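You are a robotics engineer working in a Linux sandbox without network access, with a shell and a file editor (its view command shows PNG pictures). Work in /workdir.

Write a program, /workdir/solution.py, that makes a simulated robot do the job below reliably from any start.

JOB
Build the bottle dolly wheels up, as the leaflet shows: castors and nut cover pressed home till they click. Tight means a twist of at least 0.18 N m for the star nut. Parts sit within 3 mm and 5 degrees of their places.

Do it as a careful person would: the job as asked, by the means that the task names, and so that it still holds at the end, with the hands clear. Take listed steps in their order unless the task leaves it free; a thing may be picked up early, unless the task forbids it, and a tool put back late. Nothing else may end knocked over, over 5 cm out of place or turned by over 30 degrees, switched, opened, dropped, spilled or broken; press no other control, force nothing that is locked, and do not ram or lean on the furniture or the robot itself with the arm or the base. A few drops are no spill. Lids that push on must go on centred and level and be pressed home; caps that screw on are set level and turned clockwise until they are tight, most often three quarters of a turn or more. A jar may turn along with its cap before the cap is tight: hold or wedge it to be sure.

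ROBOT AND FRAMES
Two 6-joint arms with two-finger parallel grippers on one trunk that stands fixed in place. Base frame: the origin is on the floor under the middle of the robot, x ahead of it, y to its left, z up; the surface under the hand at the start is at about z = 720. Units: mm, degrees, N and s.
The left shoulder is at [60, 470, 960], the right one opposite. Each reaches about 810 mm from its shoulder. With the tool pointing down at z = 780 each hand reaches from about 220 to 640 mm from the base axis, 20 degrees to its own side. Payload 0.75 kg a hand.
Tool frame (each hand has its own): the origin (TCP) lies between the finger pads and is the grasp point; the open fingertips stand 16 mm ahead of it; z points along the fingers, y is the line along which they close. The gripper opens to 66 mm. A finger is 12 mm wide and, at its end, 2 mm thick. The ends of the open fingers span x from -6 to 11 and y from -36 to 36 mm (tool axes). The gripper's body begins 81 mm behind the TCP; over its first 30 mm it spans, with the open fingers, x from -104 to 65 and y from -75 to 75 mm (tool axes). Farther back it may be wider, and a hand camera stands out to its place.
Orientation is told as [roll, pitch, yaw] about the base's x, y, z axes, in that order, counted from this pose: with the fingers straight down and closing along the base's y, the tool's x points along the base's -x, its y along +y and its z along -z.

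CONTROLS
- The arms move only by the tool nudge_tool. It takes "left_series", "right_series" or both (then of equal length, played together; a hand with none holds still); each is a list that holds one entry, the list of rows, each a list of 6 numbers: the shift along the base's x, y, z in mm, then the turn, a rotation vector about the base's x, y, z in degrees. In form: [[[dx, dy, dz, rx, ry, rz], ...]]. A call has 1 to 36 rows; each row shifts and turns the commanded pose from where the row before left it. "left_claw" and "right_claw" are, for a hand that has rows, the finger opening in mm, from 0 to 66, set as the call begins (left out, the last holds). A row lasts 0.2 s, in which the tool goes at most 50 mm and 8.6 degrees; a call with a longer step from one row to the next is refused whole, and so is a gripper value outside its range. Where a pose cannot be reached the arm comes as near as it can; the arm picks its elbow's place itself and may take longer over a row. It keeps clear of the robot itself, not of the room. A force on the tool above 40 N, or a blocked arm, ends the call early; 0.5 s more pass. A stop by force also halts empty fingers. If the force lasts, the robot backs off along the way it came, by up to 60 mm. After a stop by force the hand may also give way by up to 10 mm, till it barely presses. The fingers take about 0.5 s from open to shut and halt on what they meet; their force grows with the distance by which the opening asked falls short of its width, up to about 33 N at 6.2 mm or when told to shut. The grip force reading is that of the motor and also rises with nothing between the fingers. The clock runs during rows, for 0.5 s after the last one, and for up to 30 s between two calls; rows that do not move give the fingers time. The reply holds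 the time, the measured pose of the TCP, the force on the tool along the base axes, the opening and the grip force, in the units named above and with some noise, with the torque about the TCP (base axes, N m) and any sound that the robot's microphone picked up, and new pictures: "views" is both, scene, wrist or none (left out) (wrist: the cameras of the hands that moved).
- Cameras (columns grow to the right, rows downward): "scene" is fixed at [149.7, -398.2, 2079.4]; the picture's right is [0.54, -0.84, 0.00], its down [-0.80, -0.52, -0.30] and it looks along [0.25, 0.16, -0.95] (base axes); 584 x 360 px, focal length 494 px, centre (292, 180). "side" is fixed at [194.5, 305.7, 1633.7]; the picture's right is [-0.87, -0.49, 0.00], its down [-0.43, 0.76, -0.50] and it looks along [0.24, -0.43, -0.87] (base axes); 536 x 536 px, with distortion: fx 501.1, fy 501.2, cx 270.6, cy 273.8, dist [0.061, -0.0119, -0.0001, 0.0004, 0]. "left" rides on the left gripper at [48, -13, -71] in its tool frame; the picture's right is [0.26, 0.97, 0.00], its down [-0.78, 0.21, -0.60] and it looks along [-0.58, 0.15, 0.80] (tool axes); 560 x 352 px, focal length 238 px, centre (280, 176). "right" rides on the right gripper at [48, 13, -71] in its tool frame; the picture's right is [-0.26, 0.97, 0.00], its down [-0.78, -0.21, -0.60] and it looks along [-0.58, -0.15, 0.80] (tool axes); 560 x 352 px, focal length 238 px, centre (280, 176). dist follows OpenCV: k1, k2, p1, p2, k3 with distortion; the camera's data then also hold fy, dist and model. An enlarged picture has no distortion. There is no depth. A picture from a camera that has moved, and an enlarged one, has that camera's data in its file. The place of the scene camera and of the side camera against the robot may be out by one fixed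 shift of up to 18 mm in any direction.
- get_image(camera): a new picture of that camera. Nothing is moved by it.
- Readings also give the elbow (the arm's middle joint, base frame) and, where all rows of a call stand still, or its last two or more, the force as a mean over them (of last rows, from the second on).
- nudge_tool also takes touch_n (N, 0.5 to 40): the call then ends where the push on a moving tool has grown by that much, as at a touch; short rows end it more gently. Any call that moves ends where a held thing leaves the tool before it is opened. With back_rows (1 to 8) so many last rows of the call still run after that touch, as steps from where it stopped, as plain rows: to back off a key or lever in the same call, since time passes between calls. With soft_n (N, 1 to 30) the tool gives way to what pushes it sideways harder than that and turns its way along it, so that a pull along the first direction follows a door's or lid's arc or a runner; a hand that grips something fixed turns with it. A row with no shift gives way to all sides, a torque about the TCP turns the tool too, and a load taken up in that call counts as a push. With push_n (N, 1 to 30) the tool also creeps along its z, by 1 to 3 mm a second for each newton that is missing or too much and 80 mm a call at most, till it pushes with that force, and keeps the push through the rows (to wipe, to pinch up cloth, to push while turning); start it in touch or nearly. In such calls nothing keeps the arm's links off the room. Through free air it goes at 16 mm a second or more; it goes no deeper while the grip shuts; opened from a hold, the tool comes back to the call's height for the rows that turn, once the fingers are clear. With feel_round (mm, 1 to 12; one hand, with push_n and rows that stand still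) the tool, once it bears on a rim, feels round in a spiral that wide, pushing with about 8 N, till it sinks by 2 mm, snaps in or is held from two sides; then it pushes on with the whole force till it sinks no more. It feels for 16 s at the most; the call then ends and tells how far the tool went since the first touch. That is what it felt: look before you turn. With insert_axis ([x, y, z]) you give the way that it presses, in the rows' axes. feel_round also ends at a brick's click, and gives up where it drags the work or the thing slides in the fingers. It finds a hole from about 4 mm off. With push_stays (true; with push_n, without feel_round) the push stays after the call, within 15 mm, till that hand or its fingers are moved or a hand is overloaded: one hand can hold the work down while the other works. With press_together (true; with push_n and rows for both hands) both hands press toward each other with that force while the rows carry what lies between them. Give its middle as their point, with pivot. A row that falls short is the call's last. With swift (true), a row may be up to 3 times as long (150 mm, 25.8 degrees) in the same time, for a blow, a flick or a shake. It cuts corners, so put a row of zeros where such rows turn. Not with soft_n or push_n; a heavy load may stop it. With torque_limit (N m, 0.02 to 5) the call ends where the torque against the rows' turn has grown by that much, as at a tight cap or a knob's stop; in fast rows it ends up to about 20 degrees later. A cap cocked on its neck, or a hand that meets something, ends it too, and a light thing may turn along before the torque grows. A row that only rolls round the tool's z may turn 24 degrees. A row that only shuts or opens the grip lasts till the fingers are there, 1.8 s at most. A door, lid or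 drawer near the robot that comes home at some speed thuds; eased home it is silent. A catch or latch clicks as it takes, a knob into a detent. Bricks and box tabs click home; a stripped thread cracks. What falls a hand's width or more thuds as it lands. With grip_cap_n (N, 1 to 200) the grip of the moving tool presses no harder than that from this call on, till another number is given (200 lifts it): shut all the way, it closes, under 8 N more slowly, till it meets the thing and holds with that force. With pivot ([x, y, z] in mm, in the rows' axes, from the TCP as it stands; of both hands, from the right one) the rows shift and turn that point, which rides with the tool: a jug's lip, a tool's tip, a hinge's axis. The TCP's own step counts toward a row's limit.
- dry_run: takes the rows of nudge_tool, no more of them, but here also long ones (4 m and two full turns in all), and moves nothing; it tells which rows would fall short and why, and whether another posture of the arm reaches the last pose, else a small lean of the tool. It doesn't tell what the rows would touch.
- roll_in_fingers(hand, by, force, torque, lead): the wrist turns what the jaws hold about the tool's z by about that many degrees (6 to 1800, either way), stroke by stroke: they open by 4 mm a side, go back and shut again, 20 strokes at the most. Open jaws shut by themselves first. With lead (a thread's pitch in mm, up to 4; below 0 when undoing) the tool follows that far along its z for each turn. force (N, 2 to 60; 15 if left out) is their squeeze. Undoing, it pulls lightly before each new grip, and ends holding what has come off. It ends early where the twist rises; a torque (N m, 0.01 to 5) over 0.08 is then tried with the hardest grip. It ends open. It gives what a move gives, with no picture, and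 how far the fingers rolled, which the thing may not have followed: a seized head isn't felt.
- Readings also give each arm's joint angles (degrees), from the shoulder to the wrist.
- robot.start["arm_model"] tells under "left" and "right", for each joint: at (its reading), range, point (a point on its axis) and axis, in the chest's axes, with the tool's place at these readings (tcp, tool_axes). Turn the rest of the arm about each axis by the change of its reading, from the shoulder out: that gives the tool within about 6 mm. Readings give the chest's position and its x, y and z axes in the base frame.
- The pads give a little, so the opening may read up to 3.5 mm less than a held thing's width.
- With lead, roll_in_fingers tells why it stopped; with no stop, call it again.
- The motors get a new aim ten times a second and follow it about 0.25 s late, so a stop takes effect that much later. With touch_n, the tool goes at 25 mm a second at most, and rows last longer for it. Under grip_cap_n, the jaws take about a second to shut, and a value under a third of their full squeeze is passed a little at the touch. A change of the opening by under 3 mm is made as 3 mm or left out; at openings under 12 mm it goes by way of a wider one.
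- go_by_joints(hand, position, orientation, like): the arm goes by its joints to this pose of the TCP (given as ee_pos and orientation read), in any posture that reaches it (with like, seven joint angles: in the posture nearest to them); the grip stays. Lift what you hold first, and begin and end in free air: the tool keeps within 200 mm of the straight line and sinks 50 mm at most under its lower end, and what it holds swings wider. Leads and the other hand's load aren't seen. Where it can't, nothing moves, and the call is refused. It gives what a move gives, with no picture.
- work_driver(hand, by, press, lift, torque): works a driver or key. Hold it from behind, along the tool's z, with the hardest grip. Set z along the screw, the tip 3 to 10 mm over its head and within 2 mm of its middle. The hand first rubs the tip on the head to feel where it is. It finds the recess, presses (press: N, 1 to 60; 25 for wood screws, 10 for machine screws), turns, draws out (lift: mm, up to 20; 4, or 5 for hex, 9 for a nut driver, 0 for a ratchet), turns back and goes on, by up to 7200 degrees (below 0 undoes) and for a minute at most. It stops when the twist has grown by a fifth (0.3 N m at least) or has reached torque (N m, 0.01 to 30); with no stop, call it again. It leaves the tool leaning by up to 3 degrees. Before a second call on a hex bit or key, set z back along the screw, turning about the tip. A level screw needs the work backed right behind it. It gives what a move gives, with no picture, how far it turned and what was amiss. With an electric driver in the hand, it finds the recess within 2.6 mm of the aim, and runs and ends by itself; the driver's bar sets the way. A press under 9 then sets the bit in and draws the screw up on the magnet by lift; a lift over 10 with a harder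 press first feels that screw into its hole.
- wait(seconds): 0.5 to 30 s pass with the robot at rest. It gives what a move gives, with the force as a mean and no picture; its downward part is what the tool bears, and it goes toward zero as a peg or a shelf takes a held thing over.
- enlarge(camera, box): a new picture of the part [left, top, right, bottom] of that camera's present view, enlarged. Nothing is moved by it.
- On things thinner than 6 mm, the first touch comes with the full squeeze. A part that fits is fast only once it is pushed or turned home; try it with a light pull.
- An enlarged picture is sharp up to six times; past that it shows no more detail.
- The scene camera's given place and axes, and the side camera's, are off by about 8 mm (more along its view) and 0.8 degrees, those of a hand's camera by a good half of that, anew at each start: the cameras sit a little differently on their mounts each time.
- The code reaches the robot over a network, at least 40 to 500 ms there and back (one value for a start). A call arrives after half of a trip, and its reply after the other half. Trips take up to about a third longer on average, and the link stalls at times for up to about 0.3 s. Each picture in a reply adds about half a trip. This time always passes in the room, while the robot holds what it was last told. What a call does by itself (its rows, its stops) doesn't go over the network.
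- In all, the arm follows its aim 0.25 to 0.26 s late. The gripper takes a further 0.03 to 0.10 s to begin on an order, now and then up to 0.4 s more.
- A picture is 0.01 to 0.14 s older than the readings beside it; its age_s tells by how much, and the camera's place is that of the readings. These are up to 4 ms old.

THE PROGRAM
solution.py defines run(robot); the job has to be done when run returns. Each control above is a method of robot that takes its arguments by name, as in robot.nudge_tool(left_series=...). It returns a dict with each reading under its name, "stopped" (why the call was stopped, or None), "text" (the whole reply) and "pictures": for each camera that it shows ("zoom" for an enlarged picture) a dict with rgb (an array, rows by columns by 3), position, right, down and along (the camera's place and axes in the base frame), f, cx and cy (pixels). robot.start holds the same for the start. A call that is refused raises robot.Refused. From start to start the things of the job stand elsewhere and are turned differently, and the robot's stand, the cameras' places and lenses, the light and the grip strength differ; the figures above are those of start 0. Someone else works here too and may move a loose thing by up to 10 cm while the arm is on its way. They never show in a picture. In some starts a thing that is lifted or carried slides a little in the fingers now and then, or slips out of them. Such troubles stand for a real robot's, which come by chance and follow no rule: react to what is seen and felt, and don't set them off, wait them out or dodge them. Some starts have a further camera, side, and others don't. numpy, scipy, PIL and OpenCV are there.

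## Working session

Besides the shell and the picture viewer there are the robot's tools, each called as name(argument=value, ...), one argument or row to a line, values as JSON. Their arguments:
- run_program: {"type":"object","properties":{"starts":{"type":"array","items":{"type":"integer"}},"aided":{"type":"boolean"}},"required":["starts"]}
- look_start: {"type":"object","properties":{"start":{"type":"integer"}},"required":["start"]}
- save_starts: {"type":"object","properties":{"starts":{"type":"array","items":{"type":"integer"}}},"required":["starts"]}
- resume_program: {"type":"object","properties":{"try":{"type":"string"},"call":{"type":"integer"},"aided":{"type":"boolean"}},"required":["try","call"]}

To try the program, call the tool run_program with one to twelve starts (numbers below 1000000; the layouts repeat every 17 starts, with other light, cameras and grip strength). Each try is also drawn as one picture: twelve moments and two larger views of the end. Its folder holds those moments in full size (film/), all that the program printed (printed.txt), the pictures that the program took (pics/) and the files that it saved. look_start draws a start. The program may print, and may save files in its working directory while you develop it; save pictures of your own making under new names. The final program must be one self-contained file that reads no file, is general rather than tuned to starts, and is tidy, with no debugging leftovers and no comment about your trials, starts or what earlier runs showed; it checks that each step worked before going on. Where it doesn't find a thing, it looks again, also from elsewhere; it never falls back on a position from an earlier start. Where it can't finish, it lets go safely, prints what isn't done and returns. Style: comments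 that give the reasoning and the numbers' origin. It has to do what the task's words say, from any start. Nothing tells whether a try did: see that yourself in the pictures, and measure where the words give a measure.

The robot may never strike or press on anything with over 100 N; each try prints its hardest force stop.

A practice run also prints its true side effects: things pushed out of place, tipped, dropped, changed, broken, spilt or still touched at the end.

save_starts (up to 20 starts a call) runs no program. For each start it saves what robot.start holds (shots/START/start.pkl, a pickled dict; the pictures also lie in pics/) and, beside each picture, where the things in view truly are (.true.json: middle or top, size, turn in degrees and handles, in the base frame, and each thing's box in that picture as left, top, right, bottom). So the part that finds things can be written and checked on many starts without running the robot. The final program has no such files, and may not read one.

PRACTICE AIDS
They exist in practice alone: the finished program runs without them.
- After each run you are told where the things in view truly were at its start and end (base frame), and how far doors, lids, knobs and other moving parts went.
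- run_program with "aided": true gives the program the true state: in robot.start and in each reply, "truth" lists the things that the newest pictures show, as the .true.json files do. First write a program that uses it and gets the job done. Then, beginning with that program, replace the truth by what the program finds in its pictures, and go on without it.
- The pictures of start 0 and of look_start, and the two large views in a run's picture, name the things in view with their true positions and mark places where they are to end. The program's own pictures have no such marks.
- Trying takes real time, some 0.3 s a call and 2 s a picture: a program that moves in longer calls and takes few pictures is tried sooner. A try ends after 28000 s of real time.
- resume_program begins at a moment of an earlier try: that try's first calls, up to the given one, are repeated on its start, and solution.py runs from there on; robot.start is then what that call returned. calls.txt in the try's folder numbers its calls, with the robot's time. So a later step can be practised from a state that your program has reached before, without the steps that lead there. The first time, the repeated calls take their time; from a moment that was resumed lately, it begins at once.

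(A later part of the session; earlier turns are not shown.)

```bash
cd /workdir && cat src/e_hand.py src/f_bench.py
```

```text
# ---------------------------------------------------------------------------------------------
# The arms. Link lengths and joint ranges are those of robot.start["arm_model"].
# ---------------------------------------------------------------------------------------------

SHOULDERS = {'left': np.array([60.0, 470.0, 960.0]), 'right': np.array([60.0, -470.0, 960.0])}
LENSES = {'left': np.array([48.1, -12.7, -71.0]), 'right': np.array([48.1, 12.7, -71.0])}  # in the tool's frame
UPPER_ARM, FOREARM_LENGTH, HAND_LENGTH = np.array([60.0, 0.0, 300.0]), 300.0, 199.7
# The ranges less a margin, which also keeps the elbow and the wrist from standing straight.
LOWEST, HIGHEST = np.array([-120, -45, 26, -150, 14, -171]), np.array([120, 67, 150, 150, 120, 171])
# How far each joint trails its aim because of friction, as measured in free air.
PLAY = np.array([0.22, 0.6, 0.45, 0.14, 0.12, 0.3])
STIFFNESS = np.array([60, 265, 227, 10, 37, 10])  # N m per radian


class Setback(Exception):
    """A step did not work; it may be worth another attempt."""


class NoGrip(Setback):
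    """A hand cannot get at a thing as it lies."""


class Lost(Setback):
    """A thing has left the fingers, or is not to be seen near its last place."""

    def __init__(self, thing):
        super().__init__(f'lost track of the {thing.kind.name}')
        self.thing = thing


def forearm(side, q):
    """The forearm's pose, with its origin at the wrist."""
    upper = rz(q[..., 0]) @ ry(q[..., 1])
    lower = upper @ ry(q[..., 2])
    return pose(SHOULDERS[side] + upper @ UPPER_ARM + lower[..., 2] * FOREARM_LENGTH, lower)


def forward(side, q):
    wrist = pose(axes=rz(q[..., 3]) @ ry(q[..., 4]) @ rz(q[..., 5]))
    return forearm(side, q) @ wrist @ pose([0, 0, HAND_LENGTH])


def inverse(side, t):
    """The joint angles, elbow up and wrist bent down, for tool poses. Where a pose is too far,
    the elbow comes out straight, which is outside its range."""
    w = t[..., :3, 3] - t[..., :3, 2] * HAND_LENGTH - SHOULDERS[side]
    upper, kink = np.linalg.norm(UPPER_ARM), np.arctan2(UPPER_ARM[0], UPPER_ARM[2])
    cosine = (np.sum(w * w, -1) - upper ** 2 - FOREARM_LENGTH ** 2) / (2 * upper * FOREARM_LENGTH)
    bend = np.arccos(np.clip(cosine, -1, 1))
    pitch = (np.arctan2(np.hypot(w[..., 0], w[..., 1]), w[..., 2])
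             - np.arctan2(FOREARM_LENGTH * np.sin(bend), upper + FOREARM_LENGTH * np.cos(bend)))
    a, b, c = heading(w), np.degrees(pitch - kink), np.degrees(bend + kink)
    m = np.swapaxes(rz(a) @ ry(b + c), -1, -2) @ t[..., :3, :3]
    return np.stack([a, b, c, heading(m[..., 2]), np.degrees(np.arccos(np.clip(m[..., 2, 2], -1, 1))),
                     heading(m[..., 2, :] * [-1, 1, 1])], -1)


def sag(q):
    """How far its own weight bends the shoulder and the elbow, as measured in free air."""
    upper, lower = np.sin(np.radians([q[1] + 11, q[1] + q[2]]))
    return np.array([0, 0.9 * upper + 0.42 * lower, 0.47 * lower, 0, 0, 0])


def bend(side, q, force):
    """How far beyond a posture the joints must aim for the tool to push with a force there."""
    levers = (forward(side, q + 0.01 * np.eye(6)) - forward(side, q))[:, :3, 3] / np.radians(0.01)
    return np.degrees(levers @ force / 1000 / STIFFNESS)


def strain(q):
    """A cost for postures near the ends of the joints' ranges; infinite beyond them."""
    room = np.minimum(q - LOWEST, HIGHEST - q) / [10, 8, 16, 30, 20, 12]
    return np.where((room > 0).all(-1), np.sum(np.clip(1 - room, 0, 1) ** 2, -1), np.inf)


class Hand:
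    """One arm. q is what its joints read; the true angles are q + offsets, and base is a
    shift that makes it agree with the other arm. aim is the posture that its motors were last
    given, from which the next rows are counted."""

    def __init__(self, robot, side):
        self.robot, self.side = robot, side
        self.offsets, self.base = np.zeros(6), np.zeros(3)
        # The thing in the fingers, its pose in the tool's frame, its width between them, and the
        # sort of grip.
        self.load, self.hold, self.girth, self.grips = None, None, 0.0, None
        self.clicked = False  # whether a click was heard since the fingers shut
        # The readings and the camera's data tell the tool's place up to 1.2 mm apart, by a fixed bias.
        self.lens, self.bias = dict(robot.start['pictures'][side]), np.zeros(3)
        self.take(robot.start)
        self.bias = camera_pose(self.lens)[:3, 3] - place(self.tool, LENSES[side])
        self.take(robot.start)
        self.mount = self.given_mount = inv(self.tool) @ camera_pose(self.lens)
        self.aim, self.opening = self.q - sag(self.q), self.width

    def take(self, reply):
        """Takes over the readings of a reply."""
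        axes = Rotation.from_euler('xyz', reply[self.side + '_orientation'], degrees=True).as_matrix()
        self.read(pose(reply[self.side + '_ee_pos'] + self.bias, axes @ DOWN_AXES))
        self.width = reply[self.side + '_grip_width']
        self.force = np.array(reply[self.side + '_wrist_force'])
        self.moment = np.array(reply[self.side + '_moment'])
        self.stopped = reply.get('stopped')
        self.clicked |= bool(re.search('heard:.*(snap|click)', reply.get('text', '')))

    def read(self, tool):
        self.q = inverse(self.side, tool)
        if self.load:
            self.load.pose = self.tool @ self.hold

    @property
    def tool(self):
        return self.tool_at(self.q)

    def tool_at(self, q):
        return shifted(forward(self.side, q + self.offsets), self.base)

    def joints(self, tool):
        return inverse(self.side, shifted(tool, -self.base)) - self.offsets

    def strain(self, tool):
        q = self.joints(tool)
        return np.where(q[..., 2] + self.offsets[2] > 22, strain(q), np.inf)

    def play(self, aims, rest=0, opening=None, **options):
        """Sends the motors through these aims, then holds still for some rows. Returns whether
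        all rows ran."""
        poses = forward(self.side, np.array([self.aim, *aims]))
        rows = [np.round(offset(b, a, np.zeros(3)), 4).tolist() for a, b in zip(poses, poses[1:])]
        rows += [[0.0] * 6] * rest
        if opening is not None:
            self.opening = options[self.side + '_claw'] = float(np.clip(opening, 0, 66))
        for first in range(0, len(rows), 36):
            self.take(self.robot.nudge_tool(**{self.side + '_series': [rows[first:first + 36]]}, **options))
            if self.stopped:  # the robot then aims at where the hand is
                self.aim = self.q
                return False
        self.aim = np.array([self.aim, *aims])[-1]
        return True

    def in_rows(self, aims, pace):
        """These aims with as many more between them as keep the rows within pace mm, and within
        the 8.6 degrees that a row may turn."""
        rows = [self.aim]
        for aim in aims:
            last = rows[-1]
            for count in itertools.count(1):
                part = np.linspace(last, aim, count + 1)
                poses = forward(self.side, part)
                turns = Rotation.from_matrix(poses[1:, :3, :3] @ np.swapaxes(poses[:-1, :3, :3], 1, 2))
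                if (np.linalg.norm(np.diff(poses[:, :3, 3], axis=0), axis=1).max() <= pace
                        and np.degrees(turns.magnitude().max()) <= min(8.4, 2 + pace / 3)):
                    break
            rows += list(part[1:])
        return rows[1:]

    def follow(self, path, pace=45.0, rest=0, opening=None):
        """Goes through these postures in free air, aiming off by each joint's sag and play."""
        aims, last, lead = [], self.q, np.clip((self.aim + sag(self.q) - self.q) / PLAY, -1, 1)
        for q in path:
            lead = np.clip(lead + (q - last) / 0.15, -1, 1)
            aims.append(q - sag(q) + lead * PLAY)
            last = q
        self.check(self.play(self.in_rows(aims, pace), rest, opening))
        # In free air the true aim is within the play of the reading; this keeps the count honest.
        self.aim = np.clip(self.aim, *(self.q - sag(self.q) + side * 1.3 * PLAY for side in (-1, 1)))

    def check(self, completed):
        if self.load and self.width < self.girth - 6:
            thing, self.load = self.load, None
            raise Lost(thing)
        if not completed:
            raise Setback(f'the {self.side} hand was stopped: {self.stopped}')

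    def straight(self, tool, step=25.0):
        """The postures along a straight line from here to a pose."""
        change = offset(tool, self.tool, np.zeros(3))
        count = int(max(np.linalg.norm(change[:3]) / step, np.linalg.norm(change[3:]) / 7)) + 1
        return [self.joints(moved(self.tool, change * k / count, np.zeros(3))) for k in range(1, count + 1)]

    def shift(self, *steps, pace=8.0, rest=1, **options):
        """Shifts the aim without turning it. Against something, each mm gives about a newton."""
        poses, at = [], forward(self.side, self.aim)
        for step in steps:
            count = int(np.linalg.norm(step) / pace) + 1
            poses += [shifted(at, np.multiply(step, k / count)) for k in range(1, count + 1)]
            at = poses[-1]
        return self.play(inverse(self.side, np.array(poses)), rest, **options)

    def relax(self):
        """Aims at where the hand is, so that it neither pushes nor jumps when it lets go."""
        self.play(self.in_rows([self.q - sag(self.q)], 8.0), 1)

    def press(self, tools, push, pace=6.0, **options):
        """Goes through poses at which something holds the tool up, pushing down with a force.
        Aiming the tool deeper would also tilt it, as the shoulder gives more than the wrist; so
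        each joint aims ahead by its own share."""
        aims = [q - sag(q) + bend(self.side, q, -push * UP) for q in self.joints(np.array(tools))]
        return self.play(self.in_rows(aims, pace), 2, **options)

    def axes_of_approach(self, tool, way):
        """Sideways, outward from the shoulder, and way itself, bent a little if that spares
        the elbow from dragging."""
        outward = unit(forearm(self.side, self.joints(tool))[:3, 3] - SHOULDERS[self.side])
        if abs(way @ outward) < 0.1:
            way = unit(way - outward * (way @ outward))
        return np.array([unit(np.cross(outward, way)), unit(outward - way * (way @ outward)), way])

    def run_up(self, aim, axes):
        """Backs off and comes up to an aim. The swerve leaves the waist and the elbow free of
        tension, and the straight part takes up the shoulder's play."""
        stops = [shifted(aim, np.dot([swerve, swerve, -back], axes))
                 for back, swerve in ((22, -5), (22, -5), (16, 1.5), (12, 1.5), (8, 0), (4, 0), (0, 0))]
        first, *others = inverse(self.side, np.array(stops))
        self.check(self.play([*self.in_rows([first], 25.0), *others]))

    def line_up(self, tool, way, distance, point=(0, 0, 0), within=0.5):
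        """Gets ready to move a point of the tool into this pose, along way, from a distance.
        Returns the step that then remains.

        Friction lets the hand stop some mm off, and swallows small corrections or even reverses
        them. But the same run-up gives the same miss; so the hand repeats its run-up, aiming off
        by the last miss."""
        axes = self.axes_of_approach(tool, way)
        start = shifted(tool, -axes[2] * distance)
        goal = self.joints(start)
        lead = np.clip((goal - self.joints(shifted(start, -8 * axes[2]))) / PLAY, -1, 1) * PLAY
        aim, gain = forward(self.side, goal - sag(goal) + lead), 1.0
        for attempt in range(8):
            self.run_up(aim, axes)
            miss = offset(start, self.tool, point)
            if attempt < 2 and np.linalg.norm(miss[3:]) > 0.9:  # turns go in steps of over half a degree
                aim = moved(aim, miss, point)
            elif np.all(np.abs(axes[:2] @ miss[:3]) < np.array([1, 1.8]) * within * (1 + attempt / 6)):
                break
            else:  # run-ups scatter by 0.4 mm, so later misses count for less
                aim, gain = shifted(aim, gain * miss[:3]), max(0.4, 0.6 * gain)
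        return axes[2] * (axes[2] @ offset(tool, self.tool, point)[:3])

    def grip(self, opening, **options):
        self.play([], 1, opening, **options)

    def fingers(self, tool=None, opening=None):
        tool, opening = self.tool if tool is None else tool, self.width if opening is None else opening
        return [(finger, tool @ pose([0, side * opening / 2, 0])) for finger, side in zip(FINGERS, (1, -1))]

    def body(self, q):
        return [(PALM, self.tool_at(q)), (FOREARM, shifted(forearm(self.side, q + self.offsets), self.base))]

    def picture(self, points):
        """A picture from this hand's camera, enlarged about these points. Its data tell the
        present pose."""
        data = enlarged(self.robot, self.side, self.lens, self.tool @ self.mount, points)
        self.read(camera_pose(data) @ inv(self.given_mount))
        return Picture(data, self.tool @ self.mount, self.fingers())


def enlarged(robot, name, lens, camera, points):
    """The part of a camera's view that holds these points. Enlarged pictures are free of
    distortion and stay sharp up to six times."""
    size, v = np.array(lens['rgb'].shape[1::-1], float), place(inv(camera), points)
    pixels = np.clip(v[:, :2] / np.maximum(v[:, 2:], 5) * lens['f'] + [lens['cx'], lens['cy']], 0, size)
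    half = size / 2 * np.clip(np.max(np.ptp(pixels, axis=0) / size), 1 / 6, 1)
    middle = np.clip((pixels.min(0) + pixels.max(0)) / 2, half, size - half)
    reply = robot.enlarge(camera=name, box=np.r_[middle - half, middle + half].round(1).tolist())
    return dict(reply['pictures']['zoom'], white=lens.get('white'))


# ---------------------------------------------------------------------------------------------
# The bench: what is known to be where, and moving the hands among it.
# ---------------------------------------------------------------------------------------------

PARKED = {'left': np.array([40.0, -25, 115, 0, 80, 0]), 'right': np.array([-40.0, -25, 115, 0, 80, 0])}
ROOM = 20.0  # kept free in travel, where the hand lags and cuts corners


class Thing:
    def __init__(self, kind, where):
        self.kind, self.shape, self.pose = kind, kind.shape, where

    @property
    def centre(self):
        return place(self.pose, self.shape.centre)

    @property
    def tilt(self):
        return angle_between(self.pose[:3, 2], UP)

    def surround(self, reach):
        """Points that span the thing and this much round it."""
        corners = box((-reach, reach), (-reach, reach), (0,))
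        return (place(self.pose, self.shape.hull)[:, None] + corners).reshape(-1, 3)


def travel_time(a, b):
    """Roughly, in seconds: the wrist turns by 42 degrees a second, the big joints by 25."""
    return np.max(np.abs(a - b) / [25, 25, 30, 42, 42, 42], -1)


class Bench:
    def __init__(self, robot):
        self.robot = robot
        self.left, self.right = Hand(robot, 'left'), Hand(robot, 'right')
        self.things = []
        self.wall = None
        # Until the parts are known, the hands keep above the tallest: a castor in its block.
        self.floor = TABLE + 78

    def other(self, hand):
        return self.left if hand is self.right else self.right

    def all(self, kind):
        return [thing for thing in self.things if thing.kind is kind]

    def obstacles(self, hand, ignore=()):
        other = self.other(hand)
        fixed = [(ROBOT_DECK, pose())] + ([] if self.wall is None else [(WALL, self.wall)])
        return ([(t.shape, t.pose) for t in self.things if t is not hand.load and t not in ignore]
                + fixed + other.fingers() + other.body(other.q))

    def gap(self, parts, obstacles, limit=ROOM):
        """The least distance of these (shape, pose) pairs from the table and the obstacles."""
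        points = np.vstack([place(where, shape.skin) for shape, where in parts])
        limit = min(limit, points[:, 2].min() - self.floor)
        for shape, where in obstacles:
            if any(np.linalg.norm(place(at, part.centre) - place(where, shape.centre))
                   < part.radius + shape.radius + limit for part, at in parts):
                limit = shape.distance(place(inv(where), points), limit)
        return limit

    def room(self, hand, q, opening=None, ignore=(), loaded=True):
        tool = hand.tool_at(q)
        parts = hand.fingers(tool, opening) + hand.body(q)
        if loaded and hand.load:
            parts.append((hand.load.shape, tool @ hand.hold))
        return self.gap(parts, self.obstacles(hand, ignore))

    def passes(self, hand, stops, opening):
        """Whether the way through these postures has full room, except near its tight ends."""
        path = np.vstack([np.linspace(a, b, int(travel_time(a, b) * 10) + 2)[1:] for a, b in zip(stops, stops[1:])])
        tips = hand.tool_at(path)[:, :3, 3]
        needed = np.full(len(path), ROOM - 0.1)
        for end in (stops[0], stops[-1]):
            away = np.linalg.norm(tips - hand.tool_at(end)[:3, 3], axis=1)
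            needed = np.minimum(needed, self.room(hand, end, opening) - 2 + 0.2 * away)
        return all(self.room(hand, q, opening) >= least for q, least in zip(path, needed))

    def detours(self, hand, goal):
        def raised(q, height):
            tool = hand.tool_at(q)
            inward = unit((SHOULDERS[hand.side] - tool[:3, 3]) * [1, 1, 0])
            ways = [shifted(tool, height * (UP + share * inward)) for share in (0, 0.3, 0.7)]
            return [hand.joints(way) for way in ways if np.isfinite(hand.strain(way))][:1]

        yield []
        for height in (30, 70, 130, 200):
            up, down = raised(hand.q, height), raised(goal, height)
            yield from (up, down, up + down)
        yield raised(hand.q, 100) + [PARKED[hand.side]] + raised(goal, 100)

    def go(self, hand, goal, rest=0, opening=None):
        """Takes a hand to a posture by the shortest way that is free."""
        widest = max(hand.width, opening or 0)
        for stops in self.detours(hand, goal):
            if self.passes(hand, [hand.q, *stops, goal], widest):
                return hand.follow([*stops, goal], rest=rest, opening=opening)
        raise Setback(f'the {hand.side} hand has no free way')

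    def park(self, *hands):
        for hand in hands:
            if travel_time(hand.q, PARKED[hand.side]) > 0.2:
                self.go(hand, PARKED[hand.side])
```

```bash
cd /workdir && cat src/g_look.py src/h_calibrate.py
```

```text
# ---------------------------------------------------------------------------------------------
# Looking for things: first with the scene camera, then closely with a hand's.
# ---------------------------------------------------------------------------------------------

# The tool's turns that are tried for a look. What lies ahead on the tool's axis shows between the
# fingertips.
VIEW_AXES = np.array([rz(yaw) @ ry(lean) @ rx(roll) @ DOWN_AXES for yaw in range(-180, 180, 15)
                      for lean in range(-48, 37, 12) for roll in range(-30, 31, 15)])
# Doubts about a pose, along and about the base's axes: of a thing that may lie anyhow, and of one
# that stands flat.
LOOSE, STANDING = np.array([10, 10, 6, 10, 10, 15.0]), np.array([10, 10, 3, 1, 1, 15.0])
# Squares (x, y, reach) that cover the table as far as the hands can get.
FIELD = [(x, y, 135) for y in (-530, -260, 10, 280) for x in (340, 610)]
# The share of a thing's edges that must be in view to find it, and to follow it from a known pose.
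LEAST_SEEN, GLIMPSE = 0.25, 0.02


def convincing(sighting, least_seen=LEAST_SEEN, bar=0.78):
    """Right fits bear out some 75 % of the edges, wrong ones 55 % at the most."""
    return sighting.edges + sighting.colour / 4 > bar and sighting.colour > 0.3 and sighting.seen > least_seen


class Lookout(Bench):
    def __init__(self, robot):
        super().__init__(robot)
        self.lens = dict(robot.start['pictures']['scene'])
        self.scene = camera_pose(self.lens)

    def overhead(self, points):
        """A picture from the scene camera, enlarged about these points."""
        data = enlarged(self.robot, 'scene', self.lens, self.scene, points)
        hands = [part for hand in (self.left, self.right) for part in hand.body(hand.q) + hand.fingers()]
        return Picture(data, self.scene, hands + [(ROBOT_DECK, pose())])

    def in_the_way(self, picture, centre, radius, subject=None):
        """The known things that may hide some of a ball from the camera, and the other hand."""
        eye = picture.pose[:3, 3]
        farther = max(self.left, self.right, key=lambda hand: np.linalg.norm((hand.tool @ hand.mount)[:3, 3] - eye))
        return [(shape, where) for shape, where in [(t.shape, t.pose) for t in self.things if t is not subject]
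                + farther.fingers() + farther.body(farther.q)
                if np.linalg.norm(np.cross(place(where, shape.centre) - centre, unit(eye - centre))) < shape.radius + radius]

    def vacant(self, shape, where, subject=None):
        """Whether a shape could be there, without being in a known thing."""
        core = place(where, thinned(shape.skin, 200))
        return all(np.mean(t.shape.depth(place(inv(t.pose), core)) > -2) < 0.15
                   for t in self.things if t is not subject and t.kind not in (TRAY, RACK)
                   and np.linalg.norm(t.centre - place(where, shape.centre)) < t.shape.radius + shape.radius)

    def examine(self, picture, shape, guesses, spread, subject=None, capture=4.0, free=False):
        """The best fit from some guessed poses; with free, of those clear of all other things."""
        def best_of(starts, capture, best):
            for where in starts:
                view = picture.behind(self.in_the_way(picture, place(where, shape.centre), shape.radius, subject))
                sighting = fit(view, shape, where, spread, capture=capture)
                if (sighting.score > best.score and sighting.seen > LEAST_SEEN
                        and (not free or self.vacant(shape, sighting.pose, subject))):
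                    best = sighting
            return best

        found = best_of(guesses, capture, Sighting(pose()))
        if shape is CASTOR.shape and found.edges > 0.5:
            # Seen from behind, only a few close and parallel edges tell a castor's turn about its
            # axle. The fit may have caught the wrong ones, which puts it off by steps of 3 degrees.
            turns = [found.pose @ turned(pose(), (0, turn, 0), AXLE) for turn in (-7, -3.5, 3.5, 7)]
            found = best_of(turns, 0, found)
        return found

    def doubt(self, picture, kind, stances):
        """The scene camera is too far off to tell a thing's height, or a slight tilt."""
        loose = kind is CASTOR or any(s[2, 2] < 0.99 for s in stances)
        distant = [1, 1, 0.1, 1, 1, 1] if loose else [1, 1, 0.1, 0.05, 0.05, 1]
        return (LOOSE if loose else STANDING) * (distant if picture.pose is self.scene else 1)

    def identify(self, picture, thing, reach, stances):
        """Searches round a thing's place for it, in all these stances."""
        shape, spread, guesses = thing.shape, self.doubt(picture, thing.kind, stances), []
        for _, where in sweep(picture, shape, stances, thing.centre, reach, 3)[:200]:
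            apart = (offset(where, guess, shape.centre) for guess in guesses)
            if (len(guesses) < 8 and all(np.linalg.norm(a / [6, 6, 6, 20, 20, 20]) > 1 for a in apart)
                    and self.vacant(shape, where, thing)):
                guesses.append(where)
        best = self.examine(picture, shape, guesses, spread, thing, free=True)
        for _ in range(3 * (spread[3] > 1)):  # a fair fit may lie beside a good one
            if 0.42 < best.edges < 0.68:
                guesses = [moved(best.pose, np.r_[0, 0, 0, turn], shape.centre)
                           for turn in np.vstack([np.eye(3), -np.eye(3)]) * 14]
                best = max(best, self.examine(picture, shape, guesses, spread, thing, free=True),
                           key=lambda s: s.score)
        return best

    def spot(self, eye, kind, stances, square, wanted):
        """Up to so many new things of a kind in a square (x, y, reach), in pictures from an eye.
        A wide picture only proposes places; a close picture of each decides."""
        centre, reach = np.array([*square[:2], TABLE + 20]), square[2]
        around = reach + kind.shape.radius
        picture = eye(centre + box((-around, around), (-around, around), (0,)))
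        found, tried = [], []
        few = stances if len(stances) < 200 else stances[:24] + stances[24::5]
        for score, where in sweep(picture, kind.shape, few, centre, reach, wanted + 3):
            thing = Thing(kind, where)
            if score < 0.4 or len(found) == wanted or len(tried) == wanted + 3:
                break
            if (thing.centre[0] > 205 and all(np.linalg.norm(thing.centre - t) > 25 for t in tried)
                    and self.vacant(kind.shape, where)):
                tried.append(thing.centre)
                sighting = self.identify(eye(thing.surround(30)), thing, 25, stances)
                if convincing(sighting):
                    thing.pose = sighting.pose
                    found.append(thing)
                    self.things.append(thing)
        return found

    def locate(self, hand, thing, thorough=False):
        """Corrects a thing's pose from where the hand is, and returns whether it was found. It
        is expected at its last place, but someone may have moved it by up to 10 cm."""
        kind, picture = thing.kind, hand.picture(thing.surround(15))
        spread = LOOSE if thing.tilt > 5 or kind is CASTOR else STANDING
        best = self.examine(picture, thing.shape, [thing.pose], spread, thing)
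        for reach in (20, 110):
            if convincing(best) and not (thorough and reach == 20):
                break
            picture = picture if reach == 20 else hand.picture(thing.surround(reach))
            stances = kind.usual + kind.rare * (thorough and reach == 20)
            stances = [thing.pose] if thing is self.other(hand).load else stances
            best = max(best, self.identify(picture, thing, reach, stances), key=lambda s: s.score)
        if convincing(best):
            thing.pose = kind.nearest_twin(best.pose, thing.pose)
        return convincing(best)

    def locate_neighbours(self, hand, thing):
        """Corrects the poses of what the fingers have to miss when they go for a thing."""
        picture = hand.picture(thing.surround(70))
        for other in self.things:
            if other is not thing and other.shape.distance(place(inv(other.pose), [thing.centre]), 70) < 70:
                tray = other.kind in (TRAY, RACK)
                view = picture.behind(self.in_the_way(picture, other.centre, other.shape.radius, other))
                sighting = fit(view, other.shape, other.pose, (3, 3, 1, 0.2, 0.2, 1) if tray else (3,) * 6)
                if convincing(sighting) or tray and sighting.edges > 0.5 and sighting.seen > 0.15:
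                    other.pose = sighting.pose

    def inspect(self, hand, thing, thorough=False):
        """Goes to look at a thing, if need be from two sides, and returns whether it was found."""
        first = None
        for _ in range(2):
            self.view(hand, thing.centre, 60 + 0.7 * thing.shape.radius, first)
            if self.locate(hand, thing, thorough):
                self.locate_neighbours(hand, thing)
                return True
            first = hand.q
        return False

    def nearer_hand(self, point):
        return self.left if point[1] > 0 else self.right

    def search(self, kind, wanted, likely):
        """Looks for things of a kind till so many are known: in the likely squares and then all
        over the table, with the scene camera and then with the hands' cameras."""
        everywhere = sorted(FIELD, key=lambda square: np.hypot(*np.subtract(square[:2], likely[0][:2])))
        for by_hand, squares, stances in ((False, likely, kind.usual), (True, likely, kind.usual + kind.rare),
                                          (False, everywhere, kind.usual + kind.rare),
                                          (True, everywhere, kind.usual + kind.rare)):
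            for square in squares:
                missing = wanted - len(self.all(kind))
                if missing <= 0:
                    return
                hand = self.nearer_hand(square)
                if by_hand:
                    self.park(self.other(hand))
                    try:
                        self.view(hand, np.array([*square[:2], TABLE]), 300)
                    except Setback:
                        continue
                else:
                    self.park(self.left, self.right)
                self.spot(hand.picture if by_hand else self.overhead, kind, stances, square, missing)
        if len(self.all(kind)) < wanted:
            raise Setback(f'a {kind.name} is nowhere in sight')

    def viewpoints(self, hand, point, back):
        """Postures for a look at a point from about back mm ahead of the fingers, the best first:
        steep, unstrained, near at hand, and with nothing in the line of sight."""
        backs = np.repeat([back, 1.5 * back, 2.2 * back], len(VIEW_AXES))
        axes = np.tile(VIEW_AXES, (3, 1, 1))
        # The free view spans 30 degrees, from along the tool's axis to the fingertips.
        aside = LENSES[hand.side][0] - np.tan(np.radians(15)) * (backs - LENSES[hand.side][2])
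        tools = pose(point - backs[:, None] * axes[:, :, 2] - aside[:, None] * axes[:, :, 0], axes)
        postures, eyes = hand.joints(tools), (tools @ hand.mount)[:, :3, 3]
        costs = (hand.strain(tools) + (angle_between(eyes - point, UP) / 25) ** 2
                 + 0.4 * travel_time(postures, hand.q) + 3 * (backs / back - 1))
        for k in np.argsort(costs)[:min(300, np.isfinite(costs).sum())]:
            if self.room(hand, postures[k], 66) >= ROOM:
                yield postures[k]

    def view(self, hand, point, back, unlike=None):
        """Takes a hand where it sees a point, from another side than from the posture unlike."""
        for q in self.viewpoints(hand, point, back):
            if unlike is None or angle_between(*((hand.tool_at(p) @ hand.mount)[:3, 3] - point for p in (q, unlike))) > 20:
                return self.go(hand, q, 2, None if hand.load else 66)
        raise Setback(f'the {hand.side} hand cannot get a view')


# ---------------------------------------------------------------------------------------------
# Calibration. The joints read up to 4 degrees wrong, each by a constant amount, and the cameras
# sit a few mm off. Both follow from looking at the hub from several postures.
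# ---------------------------------------------------------------------------------------------

class Calibration:
    """Unknown are six joint offsets, the camera's shift and turn on its mount, and the hub's
    x, y, z and yaw."""

    DOUBT = np.array([2.5] * 6 + [5] * 3 + [0.5] * 3 + [200, 200, 2.5, 60])
    NOISE = np.repeat([0.3, 0.1], 3)  # what this model leaves unexplained in a sighting

    def __init__(self, hand, hub):
        self.hand = hand
        self.prior = np.r_[np.zeros(12), hub[:2, 3], TABLE, heading(hub[:3, 0])]
        self.guess, self.covariance = self.prior, np.diag(self.DOUBT ** 2)
        self.reads, self.seen, self.weights, self.tints, self.misfit = [], [], [], [], 0.0

    @property
    def hub(self):
        return pose(self.guess[12:15], rz(self.guess[15]))

    def mount(self, guess):
        return self.hand.given_mount @ pose(guess[6:9], rot(guess[9:12]))

    def misses(self, guess, reads, seen):
        hubs = forward(self.hand.side, reads + guess[:6]) @ self.mount(guess) @ seen
        return np.c_[(hubs[:, :3, :3] - np.eye(3)) @ HUB.shape.centre + hubs[:, :3, 3] - guess[12:15],
                     rotvec(hubs[:, :3, :3] @ rz(-guess[15]))]

    def add(self, picture, sighting):
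        self.reads.append(self.hand.q)
        self.tints.append(picture.tint(HUB.shape, sighting.pose))
        self.seen.append(inv(picture.pose) @ HUB.nearest_twin(sighting.pose, self.hub))
        covariance = np.linalg.inv(sighting.information) + np.diag(self.NOISE ** 2)
        self.weights.append(np.linalg.cholesky(np.linalg.inv(covariance)).T)
        reads, seen, weights = np.array(self.reads), np.array(self.seen), np.array(self.weights)
        result = least_squares(lambda guess: np.r_[(weights @ self.misses(guess, reads, seen)[..., None]).ravel(),
                                                   (guess - self.prior) / self.DOUBT], self.guess)
        self.guess, self.covariance = result.x, np.linalg.inv(result.jac.T @ result.jac)
        self.misfit = np.sqrt(np.mean(result.fun ** 2))
        self.hand.offsets, self.hand.mount = self.guess[:6].copy(), self.mount(self.guess)

    def telling_postures(self):
        """Postures that look at the hub, in the order of how much they would tell for their time."""
        axes = np.tile(VIEW_AXES, (3, 1, 1))
        backs = np.repeat([105, 150, 210], len(VIEW_AXES))
        tools = pose(place(self.hub, HUB.shape.centre) - backs[:, None] * axes[:, :, 2], axes)
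        # The first looks keep higher, as the hand may yet be 40 mm lower than it reads.
        lowest = TABLE + (150 if len(self.reads) < 3 else 118)
        tools = tools[(self.hand.strain(tools) < 0.5) & (tools[:, 2, 3] > lowest)]
        reads, seen = self.hand.joints(tools), inv(tools @ self.hand.mount) @ self.hub
        slopes = np.stack([self.misses(self.guess + 0.01 * step, reads, seen) for step in np.eye(16)], -1)
        slopes = (slopes - self.misses(self.guess, reads, seen)[..., None]) / 0.01 / (2 * self.NOISE[:, None])
        gain = np.linalg.slogdet(np.eye(6) + slopes @ self.covariance @ np.swapaxes(slopes, 1, 2))[1]
        slant = angle_between((tools @ self.hand.mount)[:, :3, 3] - self.hub[:3, 3], UP)
        cost = 0.25 * travel_time(reads, self.hand.q) + (np.maximum(slant - 25, 0) / 15) ** 2 + 2 * strain(reads)
        return reads[np.argsort(cost - gain)]


class Surveyor(Lookout):
    def spot_hub(self):
        """The hub's pose as the scene camera sees it, with the hands out of its way."""
        self.park(self.left, self.right)
        squares = [(*hub.centre[:2], 20) for hub in self.all(HUB)] + [(430, -40, 240), (430, -40, 400)]
        self.things = [thing for thing in self.things if thing.kind is not HUB]
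        for square in squares:
            for hub in self.spot(self.overhead, HUB, HUB.usual, square, 1):
                self.lens['white'] = self.overhead(hub.surround(5)).tint(HUB.shape, hub.pose)
                return hub.pose
        raise Setback('the hub is not in sight')

    def sight_hub(self, hand, calibration):
        hub, = self.all(HUB)
        hub.pose = calibration.hub
        for reach, slack in ((20, 0), (45, 28), (150, 42))[len(calibration.reads) < 3:]:
            picture = hand.picture(hub.surround(reach))
            guesses = [found for height in range(-slack, slack + 1, 14) for found in sweep(
                picture, HUB.shape, [shifted(s, height * UP) for s in HUB.usual], hub.centre, reach, 1)[:2]]
            guesses = [where for _, where in sorted(guesses, key=lambda found: -found[0])[:3]]
            sighting = self.examine(picture, HUB.shape, guesses, (30, 30, 30, 8, 8, 8), hub, 6)
            if convincing(sighting):
                return calibration.add(picture, sighting)

    def calibrate(self, hand):
        """Calibrates a hand, and makes it agree with the scene camera about the hub. The first
        hand then sets the scene camera's place, and the scene camera that of the second."""
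        before = self.spot_hub()
        if self.wall is None:
            self.wall = pose([before[0, 3] + 150, -250, TABLE])
        hand.offsets, hand.base, hand.mount = np.zeros(6), np.zeros(3), hand.given_mount
        calibration, visited = Calibration(hand, before), []
        while len(calibration.reads) < 9 and len(visited) < 14 and calibration.misfit < 4:
            fresh = (q for q in calibration.telling_postures()[:400] if all(travel_time(q, v) > 0.3 for v in visited))
            goal = next((q for q in fresh if self.room(hand, q, 66) >= ROOM), None)
            if goal is None:
                break
            visited.append(goal)
            self.go(hand, goal, 3, 66)
            self.sight_hub(hand, calibration)
        after = HUB.nearest_twin(self.spot_hub(), calibration.hub)
        if np.linalg.norm(after[:2, 3] - before[:2, 3]) > 3:
            raise Setback('the hub was moved while the hand looked at it')
        if len(calibration.reads) < 6 or calibration.misfit > 2.5:
            raise Setback(f'the looks of the {hand.side} hand at the hub do not agree')
        hand.lens['white'] = np.median(calibration.tints, 0)
        twist = wrap(heading(after[:3, 0]) - heading(calibration.hub[:3, 0]))
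        hand.offsets[0] += twist
        hand.base = UP * (TABLE - calibration.hub[2, 3])
        seen = shifted(turned(calibration.hub, twist * UP, SHOULDERS[hand.side]), hand.base)
        if hand is self.right:
            self.scene = shifted(self.scene, seen[:3, 3] - after[:3, 3])
            self.all(HUB)[0].pose = seen
        else:
            hand.base += (after[:3, 3] - seen[:3, 3]) * [1, 1, 0]
```

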